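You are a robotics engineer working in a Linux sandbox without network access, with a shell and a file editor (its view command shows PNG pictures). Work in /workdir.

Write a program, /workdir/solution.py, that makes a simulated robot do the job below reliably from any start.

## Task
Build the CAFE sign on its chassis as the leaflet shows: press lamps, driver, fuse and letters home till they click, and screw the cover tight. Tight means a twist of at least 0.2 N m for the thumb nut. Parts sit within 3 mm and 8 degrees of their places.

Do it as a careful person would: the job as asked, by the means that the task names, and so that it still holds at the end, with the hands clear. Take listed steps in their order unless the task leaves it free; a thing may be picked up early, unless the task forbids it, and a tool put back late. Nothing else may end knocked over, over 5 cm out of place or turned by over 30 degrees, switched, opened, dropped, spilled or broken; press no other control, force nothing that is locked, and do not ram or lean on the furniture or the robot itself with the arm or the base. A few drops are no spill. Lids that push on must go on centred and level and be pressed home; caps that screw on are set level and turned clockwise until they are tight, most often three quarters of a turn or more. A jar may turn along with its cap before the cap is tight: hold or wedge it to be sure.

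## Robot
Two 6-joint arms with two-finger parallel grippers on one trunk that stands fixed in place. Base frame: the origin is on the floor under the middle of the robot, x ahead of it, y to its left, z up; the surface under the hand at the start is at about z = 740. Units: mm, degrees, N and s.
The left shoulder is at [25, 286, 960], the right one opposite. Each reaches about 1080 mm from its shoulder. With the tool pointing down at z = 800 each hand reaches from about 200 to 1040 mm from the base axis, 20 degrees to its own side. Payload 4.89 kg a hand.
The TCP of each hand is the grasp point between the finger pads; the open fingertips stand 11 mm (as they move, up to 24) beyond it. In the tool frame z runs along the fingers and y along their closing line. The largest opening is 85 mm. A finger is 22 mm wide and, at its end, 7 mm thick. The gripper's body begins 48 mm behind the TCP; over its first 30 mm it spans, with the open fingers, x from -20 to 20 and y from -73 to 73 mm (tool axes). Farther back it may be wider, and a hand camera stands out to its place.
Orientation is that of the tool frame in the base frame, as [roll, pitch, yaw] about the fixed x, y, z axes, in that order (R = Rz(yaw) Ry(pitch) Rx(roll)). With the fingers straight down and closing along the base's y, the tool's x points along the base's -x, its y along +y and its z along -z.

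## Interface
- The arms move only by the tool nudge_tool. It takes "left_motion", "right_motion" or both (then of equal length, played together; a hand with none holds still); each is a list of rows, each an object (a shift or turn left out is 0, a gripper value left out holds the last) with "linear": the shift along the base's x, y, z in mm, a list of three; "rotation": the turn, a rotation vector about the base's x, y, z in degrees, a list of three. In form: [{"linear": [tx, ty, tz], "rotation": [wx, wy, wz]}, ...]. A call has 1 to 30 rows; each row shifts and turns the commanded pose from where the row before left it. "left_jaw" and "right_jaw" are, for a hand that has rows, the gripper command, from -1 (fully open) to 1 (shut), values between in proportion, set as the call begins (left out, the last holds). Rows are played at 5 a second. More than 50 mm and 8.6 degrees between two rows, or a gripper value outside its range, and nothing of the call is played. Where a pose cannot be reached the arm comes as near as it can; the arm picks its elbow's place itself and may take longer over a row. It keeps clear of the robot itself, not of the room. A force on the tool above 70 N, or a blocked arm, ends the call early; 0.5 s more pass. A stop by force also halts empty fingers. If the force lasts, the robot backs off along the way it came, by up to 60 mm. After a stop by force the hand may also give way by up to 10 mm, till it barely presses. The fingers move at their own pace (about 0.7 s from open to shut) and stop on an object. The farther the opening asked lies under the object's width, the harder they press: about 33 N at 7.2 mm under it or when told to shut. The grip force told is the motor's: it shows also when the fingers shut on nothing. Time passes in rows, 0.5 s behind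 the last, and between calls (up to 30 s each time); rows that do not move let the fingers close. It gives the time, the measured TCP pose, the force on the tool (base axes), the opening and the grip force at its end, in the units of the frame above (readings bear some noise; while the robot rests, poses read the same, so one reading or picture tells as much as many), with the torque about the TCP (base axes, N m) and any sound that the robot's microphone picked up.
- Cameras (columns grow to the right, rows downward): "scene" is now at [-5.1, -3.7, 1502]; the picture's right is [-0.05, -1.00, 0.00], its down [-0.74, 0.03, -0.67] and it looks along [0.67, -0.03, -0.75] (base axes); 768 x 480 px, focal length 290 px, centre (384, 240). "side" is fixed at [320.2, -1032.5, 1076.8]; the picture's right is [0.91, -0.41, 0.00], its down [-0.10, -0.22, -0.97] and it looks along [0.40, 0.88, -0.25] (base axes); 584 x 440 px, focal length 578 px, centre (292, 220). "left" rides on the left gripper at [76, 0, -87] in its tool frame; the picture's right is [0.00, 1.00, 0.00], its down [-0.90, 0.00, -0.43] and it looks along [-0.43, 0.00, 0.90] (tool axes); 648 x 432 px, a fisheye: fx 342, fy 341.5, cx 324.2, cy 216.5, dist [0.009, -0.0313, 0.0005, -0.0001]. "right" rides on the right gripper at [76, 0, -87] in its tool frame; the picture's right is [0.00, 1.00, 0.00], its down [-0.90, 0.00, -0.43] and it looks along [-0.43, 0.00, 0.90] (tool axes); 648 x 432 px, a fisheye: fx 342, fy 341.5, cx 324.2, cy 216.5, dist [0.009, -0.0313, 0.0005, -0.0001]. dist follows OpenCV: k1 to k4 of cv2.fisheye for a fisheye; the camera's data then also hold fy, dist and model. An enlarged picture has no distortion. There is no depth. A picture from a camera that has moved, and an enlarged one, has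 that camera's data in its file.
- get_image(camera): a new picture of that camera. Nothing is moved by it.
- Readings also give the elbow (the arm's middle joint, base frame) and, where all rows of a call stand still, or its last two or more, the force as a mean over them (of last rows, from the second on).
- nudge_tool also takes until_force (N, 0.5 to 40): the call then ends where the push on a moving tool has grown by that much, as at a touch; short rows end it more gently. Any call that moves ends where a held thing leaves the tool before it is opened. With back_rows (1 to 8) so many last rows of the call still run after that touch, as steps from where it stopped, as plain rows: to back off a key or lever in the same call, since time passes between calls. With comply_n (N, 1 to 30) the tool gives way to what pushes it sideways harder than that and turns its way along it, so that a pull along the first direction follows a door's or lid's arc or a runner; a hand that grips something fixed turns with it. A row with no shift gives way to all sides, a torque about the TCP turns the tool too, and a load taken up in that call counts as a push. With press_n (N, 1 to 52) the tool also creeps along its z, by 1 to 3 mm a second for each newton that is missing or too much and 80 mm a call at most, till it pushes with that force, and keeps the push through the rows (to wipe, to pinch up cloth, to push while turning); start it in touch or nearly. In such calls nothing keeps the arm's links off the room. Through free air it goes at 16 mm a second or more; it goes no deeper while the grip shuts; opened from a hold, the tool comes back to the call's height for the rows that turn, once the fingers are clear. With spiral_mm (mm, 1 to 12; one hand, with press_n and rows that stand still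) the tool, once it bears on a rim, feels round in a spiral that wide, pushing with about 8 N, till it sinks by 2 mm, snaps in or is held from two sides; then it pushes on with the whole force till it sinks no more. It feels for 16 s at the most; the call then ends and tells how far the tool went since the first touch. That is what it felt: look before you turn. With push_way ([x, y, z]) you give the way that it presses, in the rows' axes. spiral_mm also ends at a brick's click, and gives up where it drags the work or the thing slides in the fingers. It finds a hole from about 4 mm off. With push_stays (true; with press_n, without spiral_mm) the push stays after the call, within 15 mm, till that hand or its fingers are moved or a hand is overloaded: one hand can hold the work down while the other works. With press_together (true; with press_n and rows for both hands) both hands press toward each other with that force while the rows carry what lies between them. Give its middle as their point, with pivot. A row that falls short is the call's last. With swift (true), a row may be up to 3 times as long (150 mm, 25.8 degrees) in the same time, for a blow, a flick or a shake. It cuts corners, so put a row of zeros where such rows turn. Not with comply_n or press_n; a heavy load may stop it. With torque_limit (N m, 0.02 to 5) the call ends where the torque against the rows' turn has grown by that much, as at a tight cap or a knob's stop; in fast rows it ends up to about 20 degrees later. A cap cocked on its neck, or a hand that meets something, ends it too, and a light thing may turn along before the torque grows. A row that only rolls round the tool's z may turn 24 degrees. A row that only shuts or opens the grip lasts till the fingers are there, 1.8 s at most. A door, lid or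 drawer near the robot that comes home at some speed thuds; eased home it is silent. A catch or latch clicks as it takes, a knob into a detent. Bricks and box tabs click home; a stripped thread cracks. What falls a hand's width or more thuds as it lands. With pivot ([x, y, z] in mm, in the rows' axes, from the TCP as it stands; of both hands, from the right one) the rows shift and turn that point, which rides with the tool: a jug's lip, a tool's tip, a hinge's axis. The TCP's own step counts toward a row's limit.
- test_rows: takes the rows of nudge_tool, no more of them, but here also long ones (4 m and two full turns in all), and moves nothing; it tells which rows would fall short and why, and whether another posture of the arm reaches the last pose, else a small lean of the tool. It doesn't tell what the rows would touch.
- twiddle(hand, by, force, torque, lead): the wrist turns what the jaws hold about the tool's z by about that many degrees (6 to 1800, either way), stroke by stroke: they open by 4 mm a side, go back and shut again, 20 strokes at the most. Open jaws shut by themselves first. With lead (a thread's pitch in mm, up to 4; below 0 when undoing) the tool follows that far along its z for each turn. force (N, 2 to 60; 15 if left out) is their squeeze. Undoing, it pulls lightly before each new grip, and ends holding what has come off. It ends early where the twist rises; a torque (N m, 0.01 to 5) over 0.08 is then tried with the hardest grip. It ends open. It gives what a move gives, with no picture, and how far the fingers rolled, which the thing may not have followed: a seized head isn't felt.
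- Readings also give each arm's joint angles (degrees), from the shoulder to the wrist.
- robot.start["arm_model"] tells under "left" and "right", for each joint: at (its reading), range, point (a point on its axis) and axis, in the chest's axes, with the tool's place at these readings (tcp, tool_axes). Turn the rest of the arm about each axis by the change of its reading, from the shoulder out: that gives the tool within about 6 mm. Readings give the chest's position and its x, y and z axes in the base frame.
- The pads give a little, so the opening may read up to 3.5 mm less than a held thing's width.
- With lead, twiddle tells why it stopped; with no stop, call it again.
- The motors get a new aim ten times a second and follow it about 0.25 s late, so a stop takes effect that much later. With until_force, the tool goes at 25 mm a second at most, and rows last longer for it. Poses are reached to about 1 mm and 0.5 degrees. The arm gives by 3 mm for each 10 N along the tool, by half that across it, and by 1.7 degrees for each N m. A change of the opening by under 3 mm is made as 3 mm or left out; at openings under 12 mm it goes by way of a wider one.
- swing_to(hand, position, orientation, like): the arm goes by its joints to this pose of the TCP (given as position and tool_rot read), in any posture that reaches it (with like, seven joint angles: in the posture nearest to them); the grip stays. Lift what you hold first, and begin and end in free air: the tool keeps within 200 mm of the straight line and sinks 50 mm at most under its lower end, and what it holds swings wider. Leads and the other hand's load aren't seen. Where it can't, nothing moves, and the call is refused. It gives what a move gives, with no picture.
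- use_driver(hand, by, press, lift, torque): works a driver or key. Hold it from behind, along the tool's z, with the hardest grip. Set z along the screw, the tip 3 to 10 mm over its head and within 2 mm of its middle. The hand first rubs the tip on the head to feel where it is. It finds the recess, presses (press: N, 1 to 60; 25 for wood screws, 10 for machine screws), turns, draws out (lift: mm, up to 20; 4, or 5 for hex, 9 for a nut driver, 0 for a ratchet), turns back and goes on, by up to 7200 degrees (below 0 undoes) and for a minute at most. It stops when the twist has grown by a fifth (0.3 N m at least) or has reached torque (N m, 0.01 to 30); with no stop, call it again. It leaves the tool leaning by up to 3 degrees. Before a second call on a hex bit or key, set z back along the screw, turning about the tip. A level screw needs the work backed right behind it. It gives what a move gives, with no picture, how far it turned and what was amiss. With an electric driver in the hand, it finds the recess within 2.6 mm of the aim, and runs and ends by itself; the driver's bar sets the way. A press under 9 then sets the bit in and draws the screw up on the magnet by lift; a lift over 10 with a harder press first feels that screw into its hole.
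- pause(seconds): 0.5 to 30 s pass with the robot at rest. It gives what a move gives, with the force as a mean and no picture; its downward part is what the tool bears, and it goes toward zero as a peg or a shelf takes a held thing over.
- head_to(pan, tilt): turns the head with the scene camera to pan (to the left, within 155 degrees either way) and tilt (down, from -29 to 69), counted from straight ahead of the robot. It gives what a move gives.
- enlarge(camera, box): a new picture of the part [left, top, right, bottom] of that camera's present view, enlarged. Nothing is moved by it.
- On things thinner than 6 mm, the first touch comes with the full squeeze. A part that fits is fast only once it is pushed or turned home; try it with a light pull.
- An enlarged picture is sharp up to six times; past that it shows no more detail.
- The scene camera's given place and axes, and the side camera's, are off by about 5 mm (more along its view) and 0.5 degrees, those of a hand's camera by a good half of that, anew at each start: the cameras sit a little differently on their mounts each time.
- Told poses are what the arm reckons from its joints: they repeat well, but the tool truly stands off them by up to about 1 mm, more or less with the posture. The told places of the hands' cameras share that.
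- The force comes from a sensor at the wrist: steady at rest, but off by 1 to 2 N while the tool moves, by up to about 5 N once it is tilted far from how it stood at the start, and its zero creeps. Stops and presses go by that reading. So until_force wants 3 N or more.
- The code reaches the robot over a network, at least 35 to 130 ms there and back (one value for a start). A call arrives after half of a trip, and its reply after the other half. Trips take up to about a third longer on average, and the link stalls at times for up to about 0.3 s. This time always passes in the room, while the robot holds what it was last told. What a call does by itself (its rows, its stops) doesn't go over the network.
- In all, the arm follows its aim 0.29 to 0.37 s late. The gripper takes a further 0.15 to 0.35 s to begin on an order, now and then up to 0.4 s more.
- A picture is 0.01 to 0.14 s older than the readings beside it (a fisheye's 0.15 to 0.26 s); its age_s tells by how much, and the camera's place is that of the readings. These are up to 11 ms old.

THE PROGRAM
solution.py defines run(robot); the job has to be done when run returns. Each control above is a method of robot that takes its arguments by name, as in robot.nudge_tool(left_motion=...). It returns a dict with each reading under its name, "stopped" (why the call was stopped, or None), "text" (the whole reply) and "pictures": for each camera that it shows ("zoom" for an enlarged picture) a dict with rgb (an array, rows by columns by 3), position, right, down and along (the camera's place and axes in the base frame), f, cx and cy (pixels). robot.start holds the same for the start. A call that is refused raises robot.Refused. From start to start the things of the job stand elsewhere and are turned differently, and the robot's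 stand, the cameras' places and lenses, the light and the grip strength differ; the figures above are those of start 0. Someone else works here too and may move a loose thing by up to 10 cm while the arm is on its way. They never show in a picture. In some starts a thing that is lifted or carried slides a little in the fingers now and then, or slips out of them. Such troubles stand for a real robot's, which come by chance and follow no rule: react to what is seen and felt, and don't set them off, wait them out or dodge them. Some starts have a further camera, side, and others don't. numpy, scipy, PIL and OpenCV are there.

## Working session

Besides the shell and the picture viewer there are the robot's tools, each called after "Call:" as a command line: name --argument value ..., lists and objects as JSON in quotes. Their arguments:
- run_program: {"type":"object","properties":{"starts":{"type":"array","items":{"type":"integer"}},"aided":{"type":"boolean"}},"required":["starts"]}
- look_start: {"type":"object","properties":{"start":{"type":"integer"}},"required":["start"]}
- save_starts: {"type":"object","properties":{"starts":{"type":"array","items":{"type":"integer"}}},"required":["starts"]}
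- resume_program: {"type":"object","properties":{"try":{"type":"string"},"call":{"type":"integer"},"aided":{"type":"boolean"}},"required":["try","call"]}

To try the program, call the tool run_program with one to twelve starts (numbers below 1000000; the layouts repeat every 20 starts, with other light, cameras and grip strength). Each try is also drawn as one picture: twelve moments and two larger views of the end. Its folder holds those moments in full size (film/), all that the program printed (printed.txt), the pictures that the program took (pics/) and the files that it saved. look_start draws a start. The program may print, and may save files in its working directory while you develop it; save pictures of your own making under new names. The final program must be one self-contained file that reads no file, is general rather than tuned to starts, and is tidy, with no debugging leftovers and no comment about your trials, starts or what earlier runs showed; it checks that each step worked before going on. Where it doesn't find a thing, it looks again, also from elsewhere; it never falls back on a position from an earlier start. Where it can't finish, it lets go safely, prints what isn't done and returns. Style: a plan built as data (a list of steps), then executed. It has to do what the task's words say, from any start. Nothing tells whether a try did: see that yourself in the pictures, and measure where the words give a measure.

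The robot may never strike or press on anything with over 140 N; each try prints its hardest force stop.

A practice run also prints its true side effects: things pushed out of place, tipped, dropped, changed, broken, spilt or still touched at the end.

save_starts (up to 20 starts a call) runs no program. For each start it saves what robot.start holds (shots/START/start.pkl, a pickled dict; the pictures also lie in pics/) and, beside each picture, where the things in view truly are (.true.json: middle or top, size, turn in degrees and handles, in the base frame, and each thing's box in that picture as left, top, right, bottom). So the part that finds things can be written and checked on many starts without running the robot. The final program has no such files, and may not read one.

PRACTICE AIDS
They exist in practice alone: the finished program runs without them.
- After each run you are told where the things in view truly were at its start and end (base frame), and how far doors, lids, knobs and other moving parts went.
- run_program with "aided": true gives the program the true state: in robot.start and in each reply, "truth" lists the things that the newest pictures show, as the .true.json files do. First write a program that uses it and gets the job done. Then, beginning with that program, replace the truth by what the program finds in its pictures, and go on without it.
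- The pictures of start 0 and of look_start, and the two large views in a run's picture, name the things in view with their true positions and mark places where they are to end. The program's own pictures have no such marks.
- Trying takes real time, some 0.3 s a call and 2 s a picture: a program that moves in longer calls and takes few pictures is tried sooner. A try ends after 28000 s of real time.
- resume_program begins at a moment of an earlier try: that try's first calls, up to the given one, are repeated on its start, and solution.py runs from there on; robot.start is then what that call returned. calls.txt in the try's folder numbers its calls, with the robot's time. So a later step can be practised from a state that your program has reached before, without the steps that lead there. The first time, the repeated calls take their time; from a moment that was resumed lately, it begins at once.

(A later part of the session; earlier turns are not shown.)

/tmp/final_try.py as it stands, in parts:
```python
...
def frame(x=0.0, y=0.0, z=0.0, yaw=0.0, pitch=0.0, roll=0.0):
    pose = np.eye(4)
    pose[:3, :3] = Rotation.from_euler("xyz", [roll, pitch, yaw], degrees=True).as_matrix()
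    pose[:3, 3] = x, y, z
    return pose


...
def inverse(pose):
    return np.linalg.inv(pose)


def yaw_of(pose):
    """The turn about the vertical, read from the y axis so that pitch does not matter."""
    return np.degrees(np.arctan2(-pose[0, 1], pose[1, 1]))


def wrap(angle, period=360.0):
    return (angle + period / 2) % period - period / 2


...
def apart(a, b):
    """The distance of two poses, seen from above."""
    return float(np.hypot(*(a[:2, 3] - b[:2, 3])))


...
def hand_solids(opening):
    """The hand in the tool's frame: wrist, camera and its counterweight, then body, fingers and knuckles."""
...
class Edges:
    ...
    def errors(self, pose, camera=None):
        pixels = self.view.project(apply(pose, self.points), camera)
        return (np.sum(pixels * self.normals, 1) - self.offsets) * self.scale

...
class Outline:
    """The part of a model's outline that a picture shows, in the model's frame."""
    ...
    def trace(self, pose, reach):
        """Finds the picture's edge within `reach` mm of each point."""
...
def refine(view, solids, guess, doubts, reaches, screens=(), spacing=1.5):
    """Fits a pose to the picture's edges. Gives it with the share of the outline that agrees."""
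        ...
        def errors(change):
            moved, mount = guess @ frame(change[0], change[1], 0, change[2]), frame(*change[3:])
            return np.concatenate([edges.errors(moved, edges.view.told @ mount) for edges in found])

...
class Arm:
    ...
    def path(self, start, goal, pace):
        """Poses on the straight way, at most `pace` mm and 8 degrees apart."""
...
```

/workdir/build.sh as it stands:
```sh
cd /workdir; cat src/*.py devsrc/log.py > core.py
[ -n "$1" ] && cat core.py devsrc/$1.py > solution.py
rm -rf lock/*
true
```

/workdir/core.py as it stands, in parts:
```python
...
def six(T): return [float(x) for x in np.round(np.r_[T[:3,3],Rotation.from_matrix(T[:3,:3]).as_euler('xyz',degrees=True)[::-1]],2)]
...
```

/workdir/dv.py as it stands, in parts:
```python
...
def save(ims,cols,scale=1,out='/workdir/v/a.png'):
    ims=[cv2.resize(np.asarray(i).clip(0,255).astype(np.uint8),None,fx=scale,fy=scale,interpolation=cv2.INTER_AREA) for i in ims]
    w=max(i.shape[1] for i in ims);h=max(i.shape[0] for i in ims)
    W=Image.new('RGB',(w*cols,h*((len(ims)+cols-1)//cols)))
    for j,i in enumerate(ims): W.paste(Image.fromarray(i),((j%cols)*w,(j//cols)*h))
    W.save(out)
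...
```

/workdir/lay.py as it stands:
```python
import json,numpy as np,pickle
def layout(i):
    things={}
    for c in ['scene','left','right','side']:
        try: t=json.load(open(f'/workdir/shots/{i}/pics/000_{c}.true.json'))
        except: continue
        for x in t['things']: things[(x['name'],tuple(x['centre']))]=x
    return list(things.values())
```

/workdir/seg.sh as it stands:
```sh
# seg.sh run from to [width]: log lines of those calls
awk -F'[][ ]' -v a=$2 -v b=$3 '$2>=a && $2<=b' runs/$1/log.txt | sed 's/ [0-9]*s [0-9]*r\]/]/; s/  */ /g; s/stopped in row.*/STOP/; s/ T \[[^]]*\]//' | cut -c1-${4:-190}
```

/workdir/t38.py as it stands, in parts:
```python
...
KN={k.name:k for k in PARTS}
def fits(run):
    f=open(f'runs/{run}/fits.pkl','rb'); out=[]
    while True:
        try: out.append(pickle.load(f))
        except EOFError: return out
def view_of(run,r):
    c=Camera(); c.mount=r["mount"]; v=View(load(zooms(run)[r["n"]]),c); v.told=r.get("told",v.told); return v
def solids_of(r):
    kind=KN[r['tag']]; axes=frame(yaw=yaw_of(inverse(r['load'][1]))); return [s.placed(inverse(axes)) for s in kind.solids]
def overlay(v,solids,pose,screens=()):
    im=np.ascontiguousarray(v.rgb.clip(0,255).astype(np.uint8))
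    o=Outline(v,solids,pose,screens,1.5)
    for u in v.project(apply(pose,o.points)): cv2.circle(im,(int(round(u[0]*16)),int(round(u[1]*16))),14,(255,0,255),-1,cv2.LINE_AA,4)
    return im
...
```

```bash
cd /workdir && sh seg.sh 023_start705 325 354 230
```

```text
[325] . r 9 [-0.6, 0.5, -12.6] {'force': 3.5} -> [776.4, -107.7, 813.8] [179.6, 0.1, -90.2] F [0.0, 0.3, 0.3] w 54.0 STOP
[325] touched at [-0.29, -0.12, 1.54, -0.12, 0.16, 0.07]
[326] . r 23 [0.0, 0.0, -22.3] {'force': 25} -> [776.4, -107.8, 812.8] [179.9, 0.0, -90.2] F [-1.2, -0.3, 2.0] w 54.0 STOP
[326] pushed to [-0.14, 0.04, 0.55, -0.13, 0.05, 0.37] True
[327] . r 1 [0.0, 0.0, 0.0] {'t_jaw': -0.46} -> [776.5, -107.8, 811.5] [179.9, 0.0, -90.2] F [-0.1, 0.0, 0.5] w 62.9 
[328] . r 1 [0.0, 0.0, 22.5] {} -> [776.3, -107.5, 834.7] [179.9, 0.0, -90.2] F [0.1, 0.6, -0.1] w 62.9 
[328] DONE letter E
[328] cover route left 0 0 [954.93, 320.81, 740.0, 85.69, 0.0, 0.0] True [0.0, -41.3, 22.0, 0.0, 0.0, 0.0] 4.6
[329] . r 13 [-396.3, -272.5, 315.3] {} -> [380.1, -380.0, 1149.6] [179.8, 0.1, 179.8] F [0.2, 0.7, -0.1] w 62.9 
[330] . l 15 [575.1, -58.2, -315.1] {'t_jaw': -0.36} -> [954.2, 320.7, 834.2] [179.7, 0.1, -94.2] F [-0.2, 0.0, -0.4] w 58.1 
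[331] spotted cover [([953.06, 319.94, 740.0, 85.65, 0.0, 0.0], 0.87)] expected [954.93, 320.81, 740.0, 85.69, 0.0, 0.0]
[332] . l 1 [-1.1, -0.8, -32.6] {} -> [953.0, 319.9, 802.3] [-179.8, -0.2, -94.4] F [0.4, 0.4, 0.2] w 58.1 
[333] . l 6 [0.1, 0.0, -26.7] {'force': 5.0} -> [953.3, 319.5, 775.9] [-179.9, -0.2, -94.4] F [0.1, 0.0, 0.0] w 58.1 
[334] . l 1 [0.0, 0.0, 0.0] {'t_jaw': 1.0} -> [953.3, 319.6, 776.0] [-179.8, 0.1, -94.4] F [0.8, 0.3, 0.2] w 43.9 
[335] fit cover # 99 [0.1, -0.33, 0.23, 0.19, 0.22, 0.0] q 0.89 
[336] . l 3 [0.0, 0.0, 76.0] {} -> [953.7, 320.0, 852.0] [-179.8, 0.1, -94.4] F [0.4, -0.3, -0.9] w 43.9 
[337] . l 22 [-249.9, -319.9, -0.2] {} -> [702.7, 0.6, 852.1] [179.6, 0.1, 90.2] F [0.3, 0.3, -0.6] w 43.9 
[338] fit sign # 100 [-0.22, 0.26, 0.43, -0.33, -0.11, -0.19] q 0.87 [745.02, 0.03, 740.43, -90.07, -0.11, -0.19]
[338] fit cover # 100 [-0.02, -0.07, 1.03, -0.07, 0.39, 0.0] q 0.2 
[339] fit sign # 101 [-0.42, 0.42, 0.68, 0.04, -0.03, -0.12] q 0.89 [745.44, 0.45, 740.68, -90.03, -0.03, -0.12]
[340] fit cover # 102 [0.03, 0.15, -0.04, -0.15, 0.37, 0.01] q 0.18 
[340] off at hover [0.34, -1.6, 54.56, 0.2, 0.92, 0.53]
[341] . l 2 [1.8, 0.9, -7.6] {} -> [704.0, 2.0, 844.6] [-179.8, 1.2, 89.8] F [0.5, 0.1, -0.6] w 43.9 
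[342] . l 11 [0.5, -0.5, -30.1] {'force': 4.0} -> [704.0, 1.7, 814.5] [-179.8, 1.2, 90.2] F [0.5, -0.3, -0.1] w 43.9 
[343] . l 13 [0.5, -0.2, -18.5] {'force': 3.5} -> [704.4, 1.4, 806.5] [-179.7, 0.5, 90.3] F [0.7, -0.4, 0.7] w 43.9 STOP
[343] touched at [-0.24, -0.23, 8.97, 0.29, 0.51, -0.17]
[344] . l 19 [0.0, 0.0, -18.5] {'force': 10} -> [704.5, 1.3, 806.1] [-179.6, 0.5, 90.2] F [0.7, 0.0, 1.2] w 43.9 STOP
[344] pushed to [-0.14, -0.19, 8.57, 0.19, 0.51, -0.27] False
[345] . l 2 [0.0, 0.0, 41.4] {} -> [703.9, 1.6, 846.9] [-179.6, 0.7, 90.3] F [0.5, -0.5, -1.1] w 43.9 
[346] fit sign # 103 [-0.18, -0.13, 1.11, 0.01, 0.02, -0.06] q 0.87 [745.31, 0.63, 741.11, -90.02, 0.02, -0.06]
[347] fit cover # 104 [0.15, 0.11, -0.19, -0.15, 0.17, 0.02] q 0.16 
[347] off at hover [-0.05, -0.56, 48.79, 0.13, 0.43, -0.3]
[348] . l 1 [0.3, 0.2, -1.8] {} -> [704.2, 1.4, 845.3] [179.9, 1.2, 89.8] F [0.4, 0.3, -0.8] w 43.9 
[349] . l 11 [0.0, 0.4, -30.2] {'force': 4.0} -> [704.4, 1.6, 815.6] [179.9, 1.2, 90.3] F [0.1, -0.1, -0.6] w 43.9 
[350] . l 13 [-0.2, 0.2, -19.0] {'force': 3.5} -> [704.4, 1.6, 807.0] [180.0, 1.1, 90.3] F [0.7, -0.4, -0.2] w 43.9 STOP
[350] touched at [0.21, 0.23, 8.89, 0.13, 0.03, 0.1]
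[351] . l 19 [0.0, 0.0, -18.4] {'force': 10} -> [704.8, 1.3, 805.9] [-179.8, 0.7, 90.4] F [0.7, 0.4, 1.0] w 43.9 STOP
[351] pushed to [0.26, 0.51, 7.79, 0.23, 0.43, -0.1] False
[352] fit sign # 105 [-0.09, 0.07, 0.58, 0.05, 0.11, -0.03] q 0.91 [745.38, 0.72, 740.58, -89.96, 0.11, -0.03]
[353] fit cover # 106 [-0.51, 0.63, -0.96, 0.34, 4.19, 0.0] q 0.5 
[353] misfit [-0.25, 1.08, 7.37, 0.51, 4.53, -0.14]
[353] TROUBLE the cover does not go home 
[354] . l 2 [0.0, 0.0, 51.5] {} -> [704.6, 1.6, 857.3] [-179.8, 1.2, 90.4] F [0.6, 0.1, -1.3] w 43.9 
```

```bash
cd /workdir && cat t38.py; cat pic.py; ls runs/023_start709 | head -30
```

```text
# overlay of logged fits: t38.py run call...
from dv import *
KN={k.name:k for k in PARTS}
def fits(run):
    f=open(f'runs/{run}/fits.pkl','rb'); out=[]
    while True:
        try: out.append(pickle.load(f))
        except EOFError: return out
def view_of(run,r):
    c=Camera(); c.mount=r["mount"]; v=View(load(zooms(run)[r["n"]]),c); v.told=r.get("told",v.told); return v
def solids_of(r):
    kind=KN[r['tag']]; axes=frame(yaw=yaw_of(inverse(r['load'][1]))); return [s.placed(inverse(axes)) for s in kind.solids]
def overlay(v,solids,pose,screens=()):
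    im=np.ascontiguousarray(v.rgb.clip(0,255).astype(np.uint8))
    o=Outline(v,solids,pose,screens,1.5)
    for u in v.project(apply(pose,o.points)): cv2.circle(im,(int(round(u[0]*16)),int(round(u[1]*16))),14,(255,0,255),-1,cv2.LINE_AA,4)
    return im
if __name__=='__main__':
    ims=[]
    for a in sys.argv[1:]:
        run,call=a.split(':'); run='019_start'+run if len(run)==3 else run
        r=next(r for r in fits(run) if r['call']==int(call) and r['tag'] in KN); v=view_of(run,r)
        ims.append(overlay(v,solids_of(r),r['pose'],[(s,r['tool']) for s in hand_solids(round(r['w'])+4)[3:]]))
    save(ims,3,.85)
# pic.py run call... : path of the picture taken at (or last before) that call
import sys,re,glob
def path(run,call):
    L=open(f'/workdir/runs/{run}/calls.txt').read().splitlines()
    n=sum('enlarge' in l for l in L if re.match(r'\s*\d+',l) and int(re.match(r'\s*(\d+)',l)[1])<=call)
    return sorted(glob.glob(f'/workdir/runs/{run}/pics/*zoom.png'),key=lambda p:int(p.split('/')[-1].split('_')[0]))[n-1]
if __name__=='__main__': print(*[path(sys.argv[1],int(c)) for c in sys.argv[2:]])
calls.txt
film
film.png
fits.pkl
log.txt
pics
printed.txt
solution.py
state_129.gz
state_178.gz
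state_195.gz
state_225.gz
state_246.gz
state_267.gz
state_287.gz
state_318.gz
state_339.gz
state_358.gz
state_376.gz
state_396.gz
state_415.gz
state_448.gz
state_481.gz
state_54.gz
state_81.gz
```

```bash
cd /workdir && sh build.sh && python3 t38.py 023_start709:87 023_start709:93 023_start709:141 023_start705:335 023_start705:340 023_start705:353
```

```text
(no output)
```

View /workdir/v/a.png

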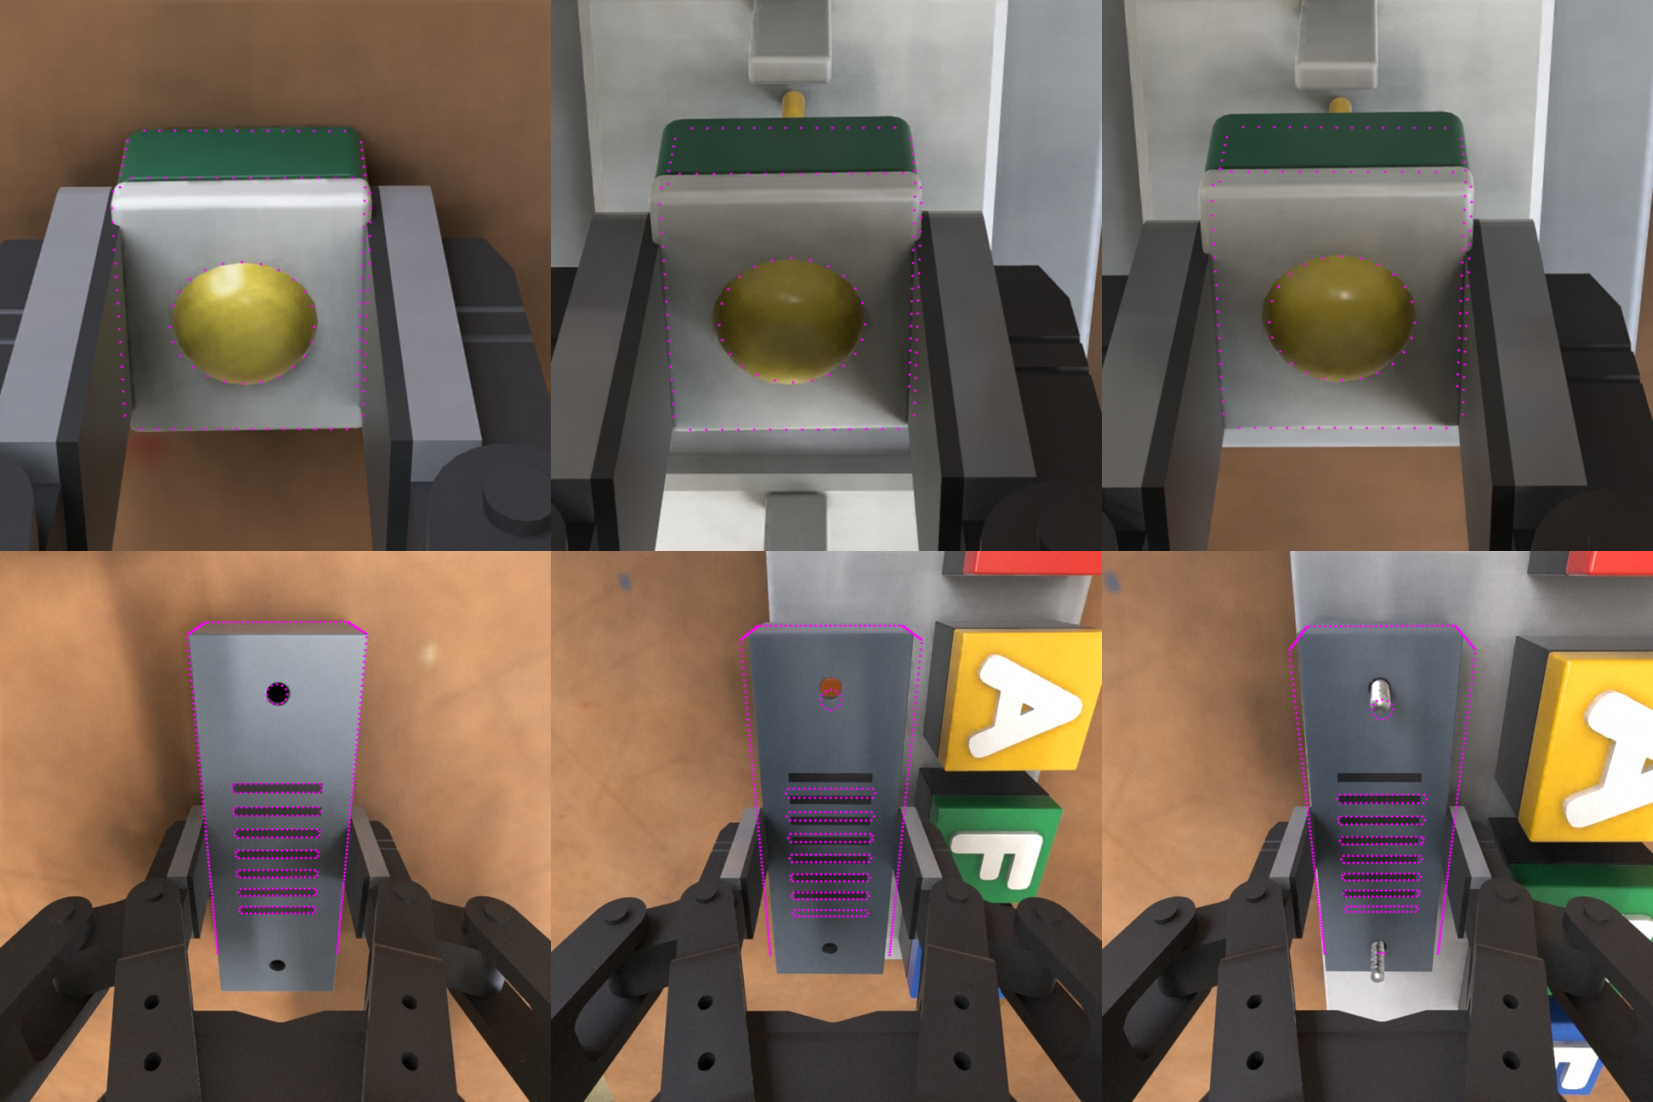

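```bash
cd /workdir && cat > t40.py <<'EOF'
# free multi-start fits of the hover views where the part moved in the fingers
from t38 import *
import glob,os
for run in sorted(os.path.basename(p) for a in sys.argv[1:] for p in glob.glob(f'runs/{a}_start*')):
    F=[r for r in fits(run)]
    for i,r in enumerate(F):
        if r['tag'] not in KN or i<3 or F[i-1]['tag']!='sign' or F[i-1]['n']!=r['n']: continue
        # r: the wide view after the carry
        d=inverse(r['guess'])@r['pose']
        nxt=next((s for s in F[i+1:i+4] if s['tag']==r['tag']),None); prev=F[i-2]
        if nxt is None or prev['tag']!=r['tag']: continue
        if abs(d[2,3])<1.5 and nxt['q']>0.6*prev['q']: continue
        kind=KN[r['tag']]; v=view_of(run,nxt); sol=solids_of(nxt)
        base=nxt['tool']@inverse(r['tool'])@r['guess']
        scr=[(s,nxt['tool']) for s in hand_solids(round(nxt['w'])+4)[3:]]
        res=[]
        for dx,dz in ((0,0),(0,-4),(0,-8),(4,0),(-4,0),(3,-3),(-3,-3)):
            try: p,q=refine(v,sol,base@frame(dx,0,dz),[4,1,4,.6 if kind.period else 1e-3,4,.2],(4,2,1,.6,.6),scr,1.0)
            except Trouble: continue
            res.append((q,six(inverse(base)@p)))
        res.sort(reverse=True)
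        print(run[-3:],r['call'],r['tag'][:8],'q0 %.2f'%prev['q'],'slid %.1f q %.2f'%(d[2,3],nxt['q']),'free q %.2f'%res[0][0],np.round(res[0][1],1)[[0,2,4]],np.round(res[1][1],1)[[0,2,4]],'%.2f'%res[1][0])
EOF
python3 t40.py 019 023
```

```text
Traceback (most recent call last):
  File "/workdir/t40.py", line 21, in <module>
    res.sort(reverse=True)
    ~~~~~~~~^^^^^^^^^^^^^^
ValueError: The truth value of an array with more than one element is ambiguous. Use a.any() or a.all()
```

```bash
cd /workdir && sed -i 's/res.sort(reverse=True)/res.sort(key=lambda t:-t[0])/' t40.py && python3 t40.py 019 023; grep -n "def six" core.py dv.py dev.py
```

```text
600 80 lamp q0 0.76 slid -2.6 q 0.57 free q 0.84 [-1.6  0.5  0.1] [-1.6  0.4  0.1] 0.84
600 147 fuse q0 0.81 slid -1.8 q 0.77 free q 0.97 [-1.5  1.   0.1] [-2.   1.6  0.2] 0.97
600 214 collar q0 0.74 slid -1.8 q 0.57 free q 0.98 [-1.8 -0.   0.1] [-1.7 -0.  -0. ] 0.98
600 324 letter E q0 1.00 slid -1.5 q 0.91 free q 0.99 [-0.7 -0.5 -0.3] [-0.7 -0.5 -0.3] 0.99
602 55 lamp q0 0.83 slid -2.0 q 0.65 free q 0.77 [-1.8  0.4  0.9] [-2.2  0.9  1.1] 0.75
602 72 lamp q0 0.83 slid -1.9 q 0.73 free q 0.75 [ 0.5 -2.5  1.4] [ 0.4 -2.4  1.4] 0.75
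602 349 letter E q0 1.00 slid -1.1 q 0.49 free q 0.98 [-1.7 -0.  -0.4] [-1.6 -0.2 -0.6] 0.98
603 153 fuse q0 0.80 slid -2.0 q 0.83 free q 0.96 [-2.2  0.7  0.4] [-1.9  0.1  0.3] 0.96
606 181 lamp q0 0.83 slid -1.7 q 0.61 free q 0.70 [-1.8  0.9  0.7] [-2.   1.1  1. ] 0.65
606 418 letter E q0 1.00 slid -1.7 q 0.56 free q 1.00 [-1.2 -0.3 -0.3] [-1.1 -0.5 -0.6] 1.00
607 131 driver q0 0.85 slid -1.6 q 0.80 free q 0.93 [-2.   0.6  0.6] [-1.8  0.6  0.1] 0.89
607 270 letter A q0 0.98 slid -0.1 q 0.45 free q 1.00 [ 2.2 -0.1  0. ] [ 2.2 -0.2 -0. ] 1.00
608 71 lamp q0 0.75 slid 2.9 q 0.56 free q 0.62 [0.7 1.  1.5] [0.2 1.6 1.8] 0.62
608 114 driver q0 0.90 slid -1.9 q 0.92 free q 0.90 [ 0.  -3.   0.7] [-0.1 -2.6  0.5] 0.89
608 272 letter C q0 0.93 slid 1.6 q 0.51 free q 0.93 [ 2.1 -0.5 -0.5] [ 1.8 -0.  -0.2] 0.91
608 309 letter F q0 0.99 slid -6.4 q 0.57 free q 1.00 [-1.8 -5.5 -0.3] [-1.6 -5.8 -0.7] 1.00
608 340 letter F q0 0.97 slid -1.8 q 0.82 free q 1.00 [-1.1 -0.3 -0.4] [-1.2 -0.2 -0.2] 1.00
609 45 lamp q0 0.72 slid -1.7 q 0.77 free q 0.76 [-0.8  0.7  0.8] [-0.7  0.8  0.6] 0.75
609 83 lamp q0 0.68 slid -4.9 q 0.65 free q 0.77 [-4.2 -0.2  3.6] [-3.9 -0.4  3. ] 0.77
609 116 lamp q0 0.76 slid -1.6 q 0.69 free q 0.78 [-1.8  1.1  0.7] [-1.6  0.7  1.2] 0.77
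609 203 collar q0 0.77 slid -3.1 q 0.91 free q 0.96 [ 0.  -5.2 -0.6] [ 0.  -5.1 -0.6] 0.95
612 72 lamp q0 0.74 slid -1.5 q 0.55 free q 0.64 [-1.7  0.3  2.2] [-1.5 -0.4  2.9] 0.62
612 222 collar q0 0.77 slid -2.9 q 0.98 free q 0.98 [ 0.4 -3.   0.1] [ 0.4 -3.   0. ] 0.98
616 219 collar q0 0.76 slid 1.6 q 0.76 free q 0.99 [ 1.2  0.2 -0.1] [ 1.2  0.2 -0. ] 0.99
616 273 letter F q0 0.99 slid -1.0 q 0.45 free q 1.00 [-1.9 -0.3  0.2] [-1.7 -0.5 -0.1] 1.00
616 321 letter E q0 0.99 slid -0.8 q 0.52 free q 1.00 [-1.4 -0.  -0.6] [-1.2 -0.2 -0.7] 1.00
616 350 letter E q0 0.98 slid -3.5 q 0.59 free q 1.00 [-1.3 -2.2 -1.8] [-1.2 -2.3 -1.9] 1.00
616 426 nut q0 0.85 slid -1.7 q 0.91 free q 0.96 [-0.6 -1.4 -0.1] [-0.5 -1.9 -0. ] 0.96
618 306 letter F q0 1.00 slid 1.4 q 0.53 free q 1.00 [ 1.6  0.8 -0.1] [ 1.6  0.7 -0.1] 1.00
705 184 collar q0 0.76 slid -9.6 q 0.99 free q 0.99 [-0.  -9.6  0.1] [-0.  -9.6  0.1] 0.99
705 226 letter C q0 0.95 slid -4.1 q 0.91 free q 0.98 [ 0.3 -4.2 -1.3] [ 0.2 -4.2 -1.2] 0.97
705 338 cover q0 0.89 slid 1.0 q 0.18 free q 0.89 [ 0.2 -7.8 -0.2] [ 0.2 -7.8 -0.2] 0.89
705 394 nut q0 0.69 slid -2.3 q 0.64 free q 0.78 [-0.7 -1.5 -0.3] [-1.2 -1.1  0.3] 0.78
706 149 lamp q0 0.77 slid -2.0 q 0.62 free q 0.70 [-2.4  0.5  2.4] [-2.5  0.7  2.3] 0.69
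706 219 driver q0 0.80 slid -3.0 q 0.89 free q 0.89 [-0.  -2.9 -0.8] [-0.4 -2.8 -0.2] 0.88
706 392 letter A q0 0.93 slid -6.1 q 0.82 free q 0.94 [ 0.6 -7.  -2.1] [ 0.6 -6.8 -2.2] 0.89
709 64 lamp q0 0.77 slid -2.5 q 0.46 free q 0.56 [-2.6 -0.3  3.9] [-2.8 -0.3  4.1] 0.55
709 90 lamp q0 0.65 slid -4.9 q 0.61 free q 0.72 [-4.  -0.6  3.5] [-3.8 -0.8  3.1] 0.71
709 138 lamp q0 0.67 slid -5.9 q 0.49 free q 0.67 [-5.  -0.6  3.2] [-3.  -4.6  4.6] 0.59
710 106 driver q0 0.86 slid -2.1 q 0.91 free q 0.89 [ 0.4 -2.5  0.4] [ 0.2 -2.4  0.5] 0.89
713 130 driver q0 0.81 slid -2.5 q 0.89 free q 0.96 [-0.4 -2.2  0.1] [-0.4 -2.1 -0.2] 0.96
716 254 letter A q0 0.95 slid -3.7 q 0.99 free q 0.99 [ 0.2 -4.   0.3] [ 0.3 -4.   0.3] 0.99
716 289 letter E q0 0.96 slid -6.9 q 1.00 free q 1.00 [-0.1 -6.7 -0.3] [-0.  -6.7 -0.3] 1.00
core.py:1778:def six(T): return [float(x) for x in np.round(np.r_[T[:3,3],Rotation.from_matrix(T[:3,:3]).as_euler('xyz',degrees=True)[::-1]],2)]
dv.py:25:def six(T): return np.round(np.r_[T[:3,3],Rotation.from_matrix(T[:3,:3]).as_euler('xyz',degrees=True)[::-1]],2)
```

```bash
cd /workdir && cat > t41.py <<'EOF'
# hypotheses on the close views after the carry
from t38 import *
import glob,os
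ims=[]
H={'down':([.1,1,5,.6,.4,.2],0),'down7':([.1,1,5,.6,.4,.2],-7),'along':([5,1,.3,.6,.4,.2],0),'tip':([5,1,.3,.6,6,.2],0)}
for run in sorted(os.path.basename(p) for a in sys.argv[1:] for p in glob.glob(f'runs/{a}*')):
    F=[r for r in fits(run)]
    for i,r in enumerate(F):
        if r['tag'] not in KN or i<3 or F[i-1]['tag']!='sign' or F[i-1]['n']!=r['n']: continue
        nxt=next((s for s in F[i+1:i+4] if s['tag']==r['tag']),None); prev=F[i-2]
        if nxt is None or prev['tag']!=r['tag']: continue
        kind=KN[r['tag']]; v=view_of(run,nxt); sol=solids_of(nxt)
        base=nxt['tool']@inverse(r['tool'])@r['guess']
        scr=[(s,nxt['tool']) for s in hand_solids(round(nxt['w'])+4)[3:]]
        res={}
        for k,(d,dz) in H.items():
            d=list(d); d[3]=d[3] if kind.period else 1e-3
            p,q=refine(v,sol,base@frame(0,0,dz),d,(6,3,1.5,.8,.6),scr,1.0); res[k]=(q,six(inverse(base)@p),p)
        best=max(res,key=lambda k:res[k][0])
        if abs(res['down'][1][2])>1.0 or res[best][0]>res['down'][0]+.05:
            print(run[-3:],r['call'],r['tag'][:8],'q0 %.2f'%prev['q'],*['%s %.2f %s'%(k,q,np.round(s,1)[[0,2,4]]) for k,(q,s,_) in res.items()])
        if run[-3:]=='709' and r['call'] in(90,138): ims+=[overlay(v,sol,res[k][2],scr) for k in('down','along','tip')]
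if ims: save(ims,3,.85)
EOF
python3 t41.py 023 | sed 's/  */ /g'
```

```text
705 184 collar q0 0.76 down 0.99 [-0. -9.6 0.1] down7 0.99 [-0. -9.6 0.1] along 0.18 [0.1 0. 0.1] tip 0.18 [-0. 0.1 1. ]
705 226 letter C q0 0.95 down 0.90 [ 0. -3.9 -0.6] down7 0.89 [ 0. -4.3 -0.3] along 0.56 [-2. -0. -0.] tip 0.76 [-3. -0.1 3.2]
705 338 cover q0 0.89 down 0.18 [0. 0.8 0.4] down7 0.87 [ 0.1 -7.7 -0.1] along 0.18 [ 1.3 -0.3 0.3] tip 0.46 [-0.3 -0. 4.7]
705 394 nut q0 0.69 down 0.62 [-0. -2.5 -0. ] down7 0.50 [ 0. -3.1 -0. ] along 0.74 [-1.8 -0.1 0. ] tip 0.76 [-1.9 -0.1 0.9]
706 149 lamp q0 0.77 down 0.61 [-0. -2.1 0. ] down7 0.41 [-0. -3.5 0. ] along 0.57 [-1.8 0. 0.2] tip 0.69 [-2. 0.1 2.1]
706 219 driver q0 0.80 down 0.84 [-0. -3. -0.3] down7 0.89 [-0. -3.4 -0.2] along 0.39 [-1.7 -0.4 -0. ] tip 0.53 [-2.3 -0.2 2.8]
706 392 letter A q0 0.93 down 0.82 [ 0. -6.1 -0.5] down7 0.72 [ 0. -7.2 0.1] along 0.46 [-2.9 -0.1 -0.1] tip 0.46 [-4.8 -0. 5.4]
709 64 lamp q0 0.77 down 0.43 [ 0. -2.5 0. ] down7 0.37 [-0. -4.2 0. ] along 0.41 [-1.7 -0. 0.1] tip 0.56 [-2.9 -0. 4.1]
709 90 lamp q0 0.65 down 0.61 [-0. -4.9 -0. ] down7 0.62 [-0. -5. -0.] along 0.43 [-3.2 -0. 0.1] tip 0.70 [-4.4 -0.1 4. ]
709 138 lamp q0 0.67 down 0.51 [-0. -3.6 -0.2] down7 0.38 [-0. -6.7 -0.1] along 0.43 [-4.2 -0. 0. ] tip 0.54 [-3.1 0. -3.6]
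710 106 driver q0 0.86 down 0.89 [ 0. -2.2 0.5] down7 0.86 [ 0. -2.4 0.1] along 0.55 [-0.9 -0.3 0. ] tip 0.72 [-1.6 -0.4 1.8]
713 130 driver q0 0.81 down 0.89 [-0. -2.4 -0.3] down7 0.90 [-0. -2.6 -0.2] along 0.78 [-1.5 -0.6 0.3] tip 0.83 [-1.6 -0.6 0.8]
715 114 driver q0 0.92 down 0.90 [-0. 0.2 0.3] down7 0.96 [-0. 0. 0.1] along 0.90 [0. 0.1 0.3] tip 0.91 [-0. 0.2 0.5]
716 254 letter A q0 0.95 down 0.99 [ 0.1 -3.8 0.4] down7 0.99 [ 0.1 -3.8 0.3] along 0.49 [-1.5 -0. 0.1] tip 0.68 [-3. -0.1 4.3]
716 289 letter E q0 0.96 down 1.00 [-0. -6.8 -0.2] down7 1.00 [-0. -6.8 -0.3] along 0.53 [-3.2 -0. 0. ] tip 0.38 [-4.5 -0.1 4. ]
```

View /workdir/v/a.png

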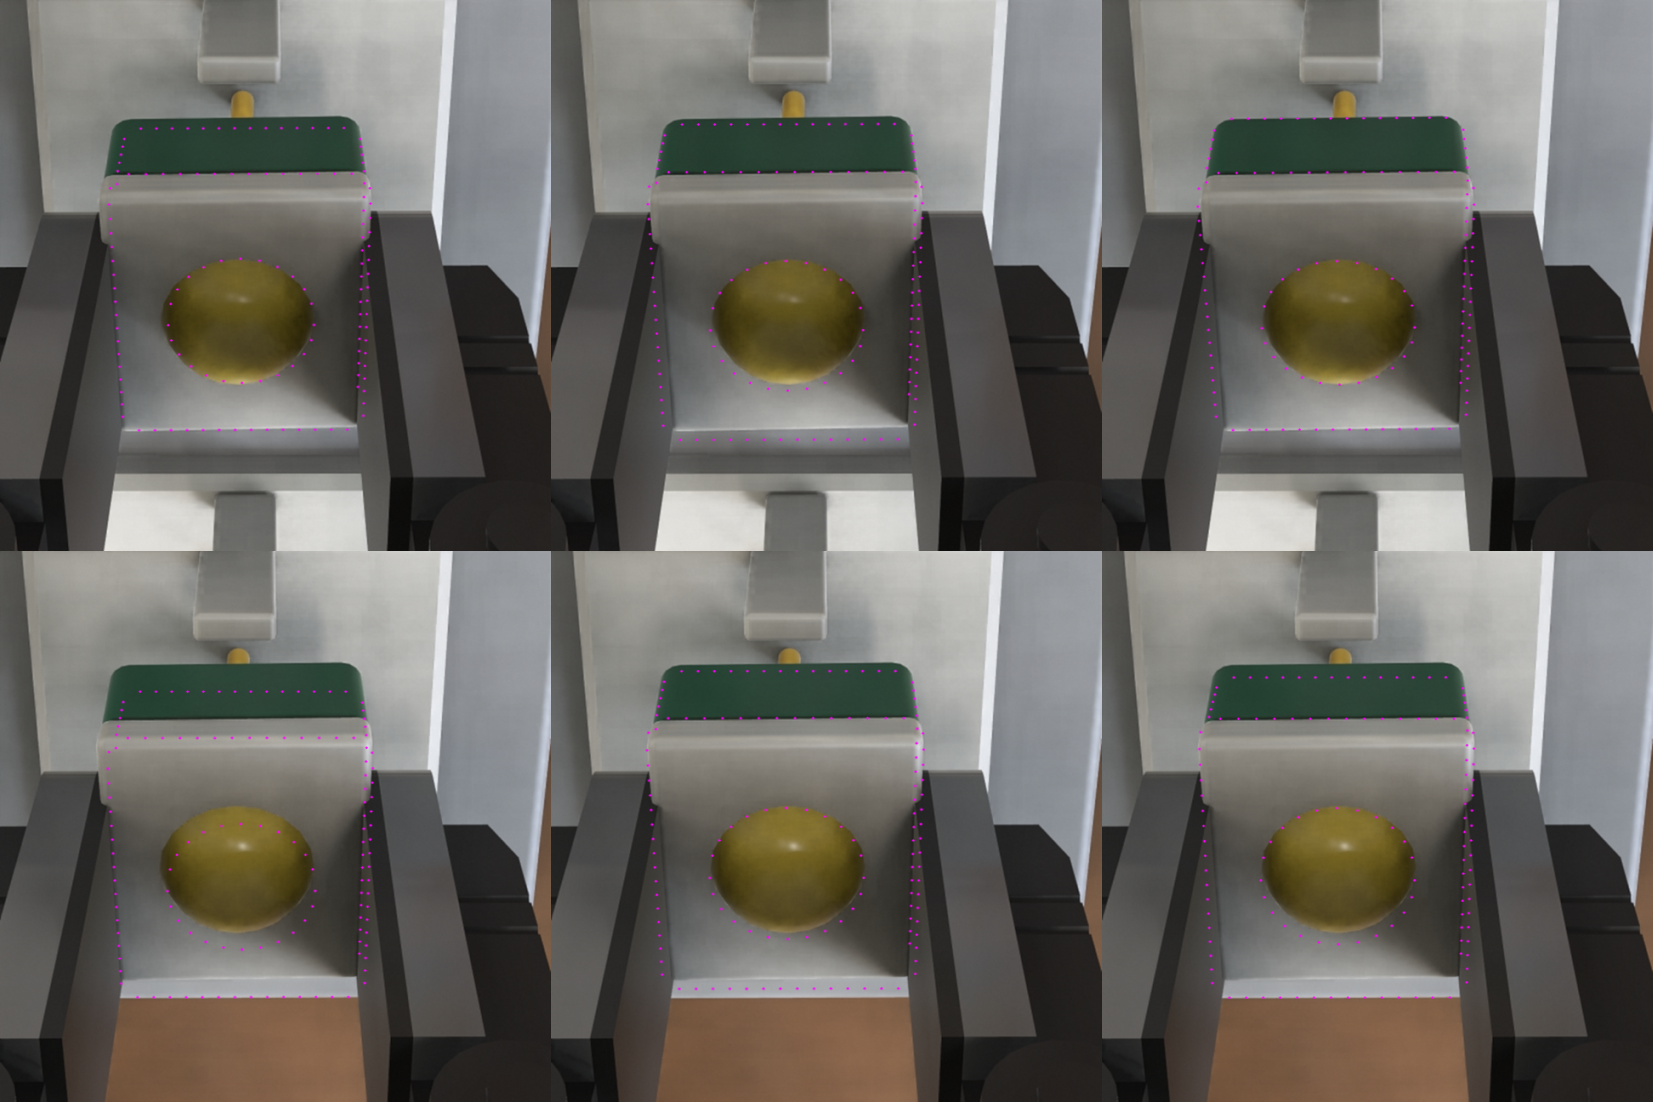

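```bash
cd /workdir && cat > t42.py <<'EOF'
from t38 import *
import glob,os
for run in sorted(os.path.basename(p) for a in sys.argv[1:] for p in glob.glob(f'runs/{a}*')):
    F=[r for r in fits(run)]; out=[]
    for i,r in enumerate(F):
        if r['tag']!='lamp' or i<2 or F[i-1]['tag']!='sign' or F[i-1]['n']!=r['n']: continue
        prev=F[i-2]
        if prev['tag']!=r['tag']: continue
        nxt=next((s for s in F[i+1:i+4] if s['tag']==r['tag']),None)
        a=inverse(prev['tool'])@prev['pose']; b=inverse(nxt['tool'])@nxt['pose']
        out.append('%s w%.0f t%4.0f d%3.0f z%5.1f'%(r['side'][0],r['w'],wrap(yaw_of(r['tool'])-yaw_of(prev['tool'])),apart(r['tool'],prev['tool']),(b-a)[2,3]))
    print(run[-3:],' | '.join(out))
EOF
python3 t42.py 023; grep -h "gripper_force\|grip force" runs/023_start709/calls.txt | head -3; sed -n '86,90p' runs/023_start709/calls.txt | cut -c1-400
```

```text
701 r w24 t-152 d240 z -0.0 | r w24 t-169 d271 z -0.0 | l w24 t-136 d211 z -0.0 | l w24 t -64 d150 z  0.1
704 l w24 t-149 d318 z  0.2 | l w24 t   5 d211 z  0.1 | l w24 t   3 d241 z -0.1 | l w24 t 168 d591 z  0.2
705 l w24 t-119 d255 z -0.1 | r w24 t -14 d134 z  0.0 | r w24 t  29 d146 z -0.1 | r w24 t  41 d142 z -0.1
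706 l w24 t -37 d216 z -0.1 | l w24 t-113 d310 z  0.2 | r w24 t  50 d207 z  2.1 | r w24 t  52 d209 z  0.0
708 r w24 t  61 d211 z -0.1 | l w24 t -89 d197 z  0.1 | r w24 t 142 d230 z  0.0 | r w24 t   5 d237 z  0.0
709 r w24 t  -4 d134 z  0.1 | l w24 t-114 d173 z  2.5 | l w24 t 158 d250 z  5.0 | l w24 t  80 d131 z -0.1 | l w24 t 150 d146 z  6.2 | l w24 t  79 d119 z -0.2
710 l w24 t  -7 d339 z  0.2 | l w24 t -29 d397 z  0.2 | l w24 t  -6 d250 z  0.2 | l w24 t -15 d473 z -0.1
711 l w24 t -29 d346 z -0.1 | r w24 t  71 d264 z  0.0 | l w24 t -72 d269 z -0.1 | r w24 t  43 d138 z -0.1
713 l w24 t -89 d 96 z  2.8 | l w24 t-112 d172 z  0.3 | l w24 t  34 d294 z  0.1 | l w24 t  14 d355 z  0.1
714 l w24 t -67 d217 z  0.1 | l w24 t-114 d235 z  0.1 | r w24 t 152 d317 z -0.1 | r w24 t  91 d169 z -0.1
715 l w24 t   6 d273 z  0.2 | r w24 t  66 d314 z  0.1 | r w24 t  14 d412 z  0.0 | r w24 t  96 d188 z -0.2
716 l w24 t-138 d277 z  0.0 | l w24 t  -2 d127 z -0.2 | r w24 t  42 d316 z -0.1 | r w24 t  67 d151 z -0.1
86 145.2 s nudge_tool
87 145.3 s enlarge
88 146.8 s nudge_tool
89 151.5 s nudge_tool
90 151.7 s enlarge
```

```bash
cd /workdir && sh seg.sh 023_start709 67 80 170 | grep -v "fit sign"; echo; sh seg.sh 023_start706 152 162 170| grep -v "fit sign"; echo; sh seg.sh 023_start709 46 54 170| grep -v "fit sign"
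```

```text
[67] fit lamp # 20 [0.0, 0.24, -0.01, 0.13, 0.03, -0.0] q 0.46 
[67] off at hover [-0.39, -0.11, 15.53, 0.06, 0.09, -0.02]
[68] . l 1 [-0.0, -0.3, -2.5] {} -> [826.2, 104.1, 810.6] [-179.8, 0.0, 80.0] F [0.2, 0.1, 0.0] w 23.9 
[69] . l 10 [-0.1, -0.4, -14.8] {'force': 3.5} -> [826.0, 104.1, 802.8] [-179.8, 0.0, 80.0] F [-0.5, 1.1, 1.3] w 23.9 STOP
[69] touched at [-0.46, -0.19, 5.53, 0.06, 0.09, -0.02]
[70] . l 23 [0.0, 0.0, -22.5] {'force': 20} -> [826.1, 104.1, 802.7] [-179.9, 0.2, 79.9] F [-0.9, 1.4, 2.9] w 23.9 STOP
[71] . l 1 [0.0, 0.0, 0.9] {} -> [826.0, 104.1, 802.7] [-179.9, 0.2, 79.9] F [-0.1, 1.4, 0.3] w 23.9 
[71] pushed to [-0.36, -0.14, 5.43, -0.04, -0.11, 0.08] False
[72] . l 1 [0.0, 0.0, 10.6] {} -> [825.9, 104.0, 813.4] [-179.9, 0.2, 79.9] F [-0.8, 0.3, -0.7] w 23.9 
[74] fit lamp # 22 [0.02, 0.09, -0.02, 0.15, 0.0, -0.0] q 0.42 
[74] off at hover [-0.2, -0.32, 15.54, 0.13, -0.11, 0.1]
[75] . l 1 [0.3, -0.3, -2.5] {} -> [826.0, 103.1, 811.0] [-179.9, 0.2, 79.9] F [0.5, 0.6, -0.8] w 23.9 
[76] . l 10 [0.2, 0.6, -14.6] {'force': 3.5} -> [826.3, 103.7, 802.7] [-179.9, -0.2, 79.6] F [-0.3, 0.3, 1.3] w 23.9 STOP
[76] touched at [-0.17, 0.17, 4.84, -0.17, 0.29, 0.11]
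[77] . l 22 [0.0, 0.0, -21.8] {'force': 20} -> [826.4, 103.6, 802.6] [-179.9, -0.1, 79.6] F [-0.5, 0.1, 3.7] w 23.9 STOP
[78] . l 1 [0.0, 0.0, 1.6] {} -> [826.4, 103.7, 803.3] [-179.9, -0.2, 79.6] F [-0.1, 0.0, 0.5] w 23.9 
[78] pushed to [-0.19, 0.26, 5.44, -0.17, 0.29, 0.11] False
[79] . l 2 [0.0, 0.0, 0.0] {'ess_n': 20, 'al_mm': 3} -> [826.1, 101.9, 795.3] [179.7, 0.4, 80.0] F [-1.4, 0.8, 1.7] w 23.9 STOP
[79] felt [1.96, 0.5, -2.55, 0.23, -0.31, 0.5] True
[80] . l 1 [0.0, 0.0, 0.0] {'t_jaw': 0.25} -> [826.1, 101.8, 795.3] [179.7, 0.4, 80.0] F [-1.0, -0.1, -0.3] w 32.8 

[152] fit lamp # 46 [0.0, 0.02, -0.03, 0.03, 0.04, 0.0] q 0.62 
[152] off at hover [-0.25, -0.0, 15.71, 0.02, -0.3, -0.33]
[153] . r 1 [-0.1, -0.4, -2.7] {} -> [876.4, -39.1, 809.8] [-179.8, -0.3, -83.9] F [0.0, -0.1, 0.5] w 24.1 
[154] . r 1 [0.5, 0.6, -0.6] {} -> [876.8, -37.8, 808.6] [-179.8, 0.2, -83.9] F [1.0, -0.3, -0.3] w 24.1 
[155] . r 1 [0.1, -0.7, 0.6] {} -> [877.1, -38.7, 809.7] [179.8, 0.3, -83.9] F [-0.3, -0.5, 0.0] w 24.1 
[156] . r 11 [-0.2, 0.2, -15.0] {'force': 3.5} -> [876.9, -38.8, 801.4] [179.7, 0.3, -83.9] F [0.3, -0.3, 1.1] w 24.1 STOP
[156] touched at [0.2, -0.18, 5.21, 0.02, 0.2, -0.33]
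[157] . r 23 [0.0, 0.0, -22.2] {'force': 20} -> [876.9, -38.9, 801.3] [179.9, 0.6, -83.8] F [0.3, -0.4, 3.4] w 24.1 STOP
[158] . r 1 [0.0, 0.0, 1.1] {} -> [876.8, -38.7, 801.4] [179.9, 0.1, -83.8] F [1.1, 0.4, 1.0] w 24.1 
[158] pushed to [0.19, -0.17, 5.21, 0.12, 0.0, -0.13] False
[159] . r 1 [0.0, 0.0, 10.8] {} -> [877.0, -38.8, 812.4] [179.9, 0.1, -83.8] F [0.3, -0.2, 0.0] w 24.1 
[161] fit lamp # 48 [0.02, 0.02, -0.02, 0.05, 0.01, 0.0] q 0.61 
[161] off at hover [0.14, 0.04, 16.65, 0.15, -0.04, 0.02]
[162] . r 1 [-0.1, 0.2, -3.7] {} -> [876.9, -38.7, 808.9] [179.9, 0.1, -84.3] F [0.0, 0.2, -0.1] w 24.1 

[46] . r 7 [-0.2, -0.4, -33.0] {'force': 5.0} -> [814.4, 32.8, 809.9] [-179.9, 0.2, -100.3] F [0.2, -0.5, 0.1] w 23.9 
[48] fit lamp # 15 [-0.01, -0.05, -0.13, 0.27, 0.12, 0.01] q 0.75 
[48] off at hover [0.21, -0.54, 16.38, 0.08, 0.11, -0.15]
[49] . r 1 [-0.5, -0.2, -3.4] {} -> [813.5, 32.7, 807.3] [-179.9, 0.2, -100.3] F [-0.1, -0.8, 0.0] w 23.9 
[50] . r 1 [0.4, -0.1, -0.8] {} -> [813.5, 32.9, 806.4] [-179.9, 0.2, -100.3] F [-0.4, -0.8, -0.1] w 23.9 
[51] . r 10 [0.4, -0.3, -14.4] {'force': 3.5} -> [813.4, 32.3, 801.9] [-179.9, 0.2, -100.3] F [-0.3, -0.8, 0.2] w 23.9 STOP
[51] touched at [-0.45, 0.35, 8.38, 0.08, 0.11, -0.15]
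[52] . r 26 [0.0, 0.0, -25.4] {'force': 20} -> [814.5, 32.1, 794.1] [-179.9, 0.3, -100.3] F [-0.3, -0.9, 1.8] w 23.9 STOP
[52] pushed to [-0.41, -0.78, 0.58, 0.08, 0.01, -0.15] True
[53] . r 1 [0.0, 0.0, 0.0] {'t_jaw': 0.25} -> [814.3, 32.1, 793.8] [-179.9, 0.3, -100.3] F [-0.2, -0.5, 0.3] w 31.7 
[54] . r 2 [0.0, 0.0, 45.4] {} -> [813.8, 31.9, 838.8] [-179.9, 0.3, -100.3] F [-0.1, -0.1, -0.2] w 31.7 
[54] DONE lamp 1
[54] lamp 2 route left 0 0 [734.96, 246.93, 740.0, 13.24, 0.0, 0.0] True [-36.0, 31.0, 27.0, 180.0, 0.0, 0.0] 3.1
```

```bash
cd /workdir && cat > t43.py <<'EOF'
from t38 import *
ims=[]
for run,call in (('023_start709',64),('023_start709',90),('023_start709',138),('023_start706',149),('023_start705',394),('023_start713',0)):
    F=fits(run)
    for i,r in enumerate(F):
        if r['tag'] not in KN or i<2 or F[i-1]['tag']!='sign' or F[i-1]['n']!=r['n'] or not (r['call']==call or call==0 and r['tag']=='lamp' and r['call']<60): continue
        nxt=next((s for s in F[i+1:i+4] if s['tag']==r['tag']),None); prev=F[i-2]
        kind=KN[r['tag']]; v=view_of(run,nxt); sol=solids_of(nxt)
        base=nxt['tool']@inverse(r['tool'])@r['guess']
        scr=[(s,nxt['tool']) for s in hand_solids(round(nxt['w'])+4)[3:]]
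        res=[]
        for dx,dz,pi in product((0,-2,-4,-6),(0,-3),(0,5,10)):
            p,q=refine(v,sol,base@frame(dx,0,dz,0,pi),[3,1,3,.6,10,.2],(2,1,.6,.6,.4,.4),scr,1.0)
            e=Outline(v,sol,p,scr,1.0).trace(p,.6); res.append((np.sum(np.exp(-(e.errors(p)/.15)**2))/e.sought,q,six(inverse(base)@p),p))
        res.sort(key=lambda t:-t[0])
        print(run[-3:],r['call'],r['tag'],'q0 %.2f'%prev['q'],*['%.2f %.2f %s'%(a,q,np.round(s,1)[[0,2,4]]) for a,q,s,_ in res[:9:2]])
        ims.append(overlay(v,sol,res[0][3],scr))
save(ims[:6],3,.85)
EOF
python3 t43.py | sed 's/  */ /g'
```

```text
709 64 lamp q0 0.77 0.44 0.56 [-2.8 -0.5 4.9] 0.44 0.56 [-2.8 -0.5 4.9] 0.44 0.56 [-2.8 -0.5 4.9] 0.43 0.55 [-2.9 -0.6 5.3] 0.38 0.53 [-1.1 -3.8 5.9]
709 90 lamp q0 0.65 0.47 0.70 [-4.1 -0.4 4. ] 0.47 0.70 [-4.1 -0.4 4.1] 0.45 0.72 [-3.8 -0.8 3.5] 0.44 0.71 [-3.6 -1. 3.5] 0.43 0.71 [-4.2 -0.6 4.7]
709 138 lamp q0 0.67 0.48 0.62 [-5.1 -1.4 5.3] 0.47 0.62 [-5. -1.4 5.2] 0.47 0.61 [-5.2 -1.3 5.4] 0.45 0.66 [-5.4 -0.4 4.4] 0.40 0.67 [-4.6 -1. 3. ]
706 149 lamp q0 0.77 0.50 0.69 [-2.4 0.6 2.5] 0.49 0.70 [-2.2 0.4 2.3] 0.47 0.70 [-2.6 0.6 2.6] 0.46 0.70 [-2.4 0.2 3.1] 0.43 0.58 [-1.2 -2.8 4.9]
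705 394 nut q0 0.69 0.43 0.77 [-0.4 -2.1 -0.5] 0.43 0.77 [-0.5 -1.9 0.4] 0.43 0.77 [-0.6 -1.8 -0.2] 0.42 0.77 [-0.7 -1.8 0.3] 0.40 0.77 [-1.1 -1.1 -0.1]
713 35 lamp q0 0.67 0.47 0.65 [-2.7 -0.5 4.5] 0.46 0.68 [-2.6 -0.5 3.9] 0.45 0.65 [-2.8 -0.6 4.7] 0.44 0.65 [-2.4 -1.3 4.8] 0.43 0.69 [-2.3 -0.5 2.9]
```

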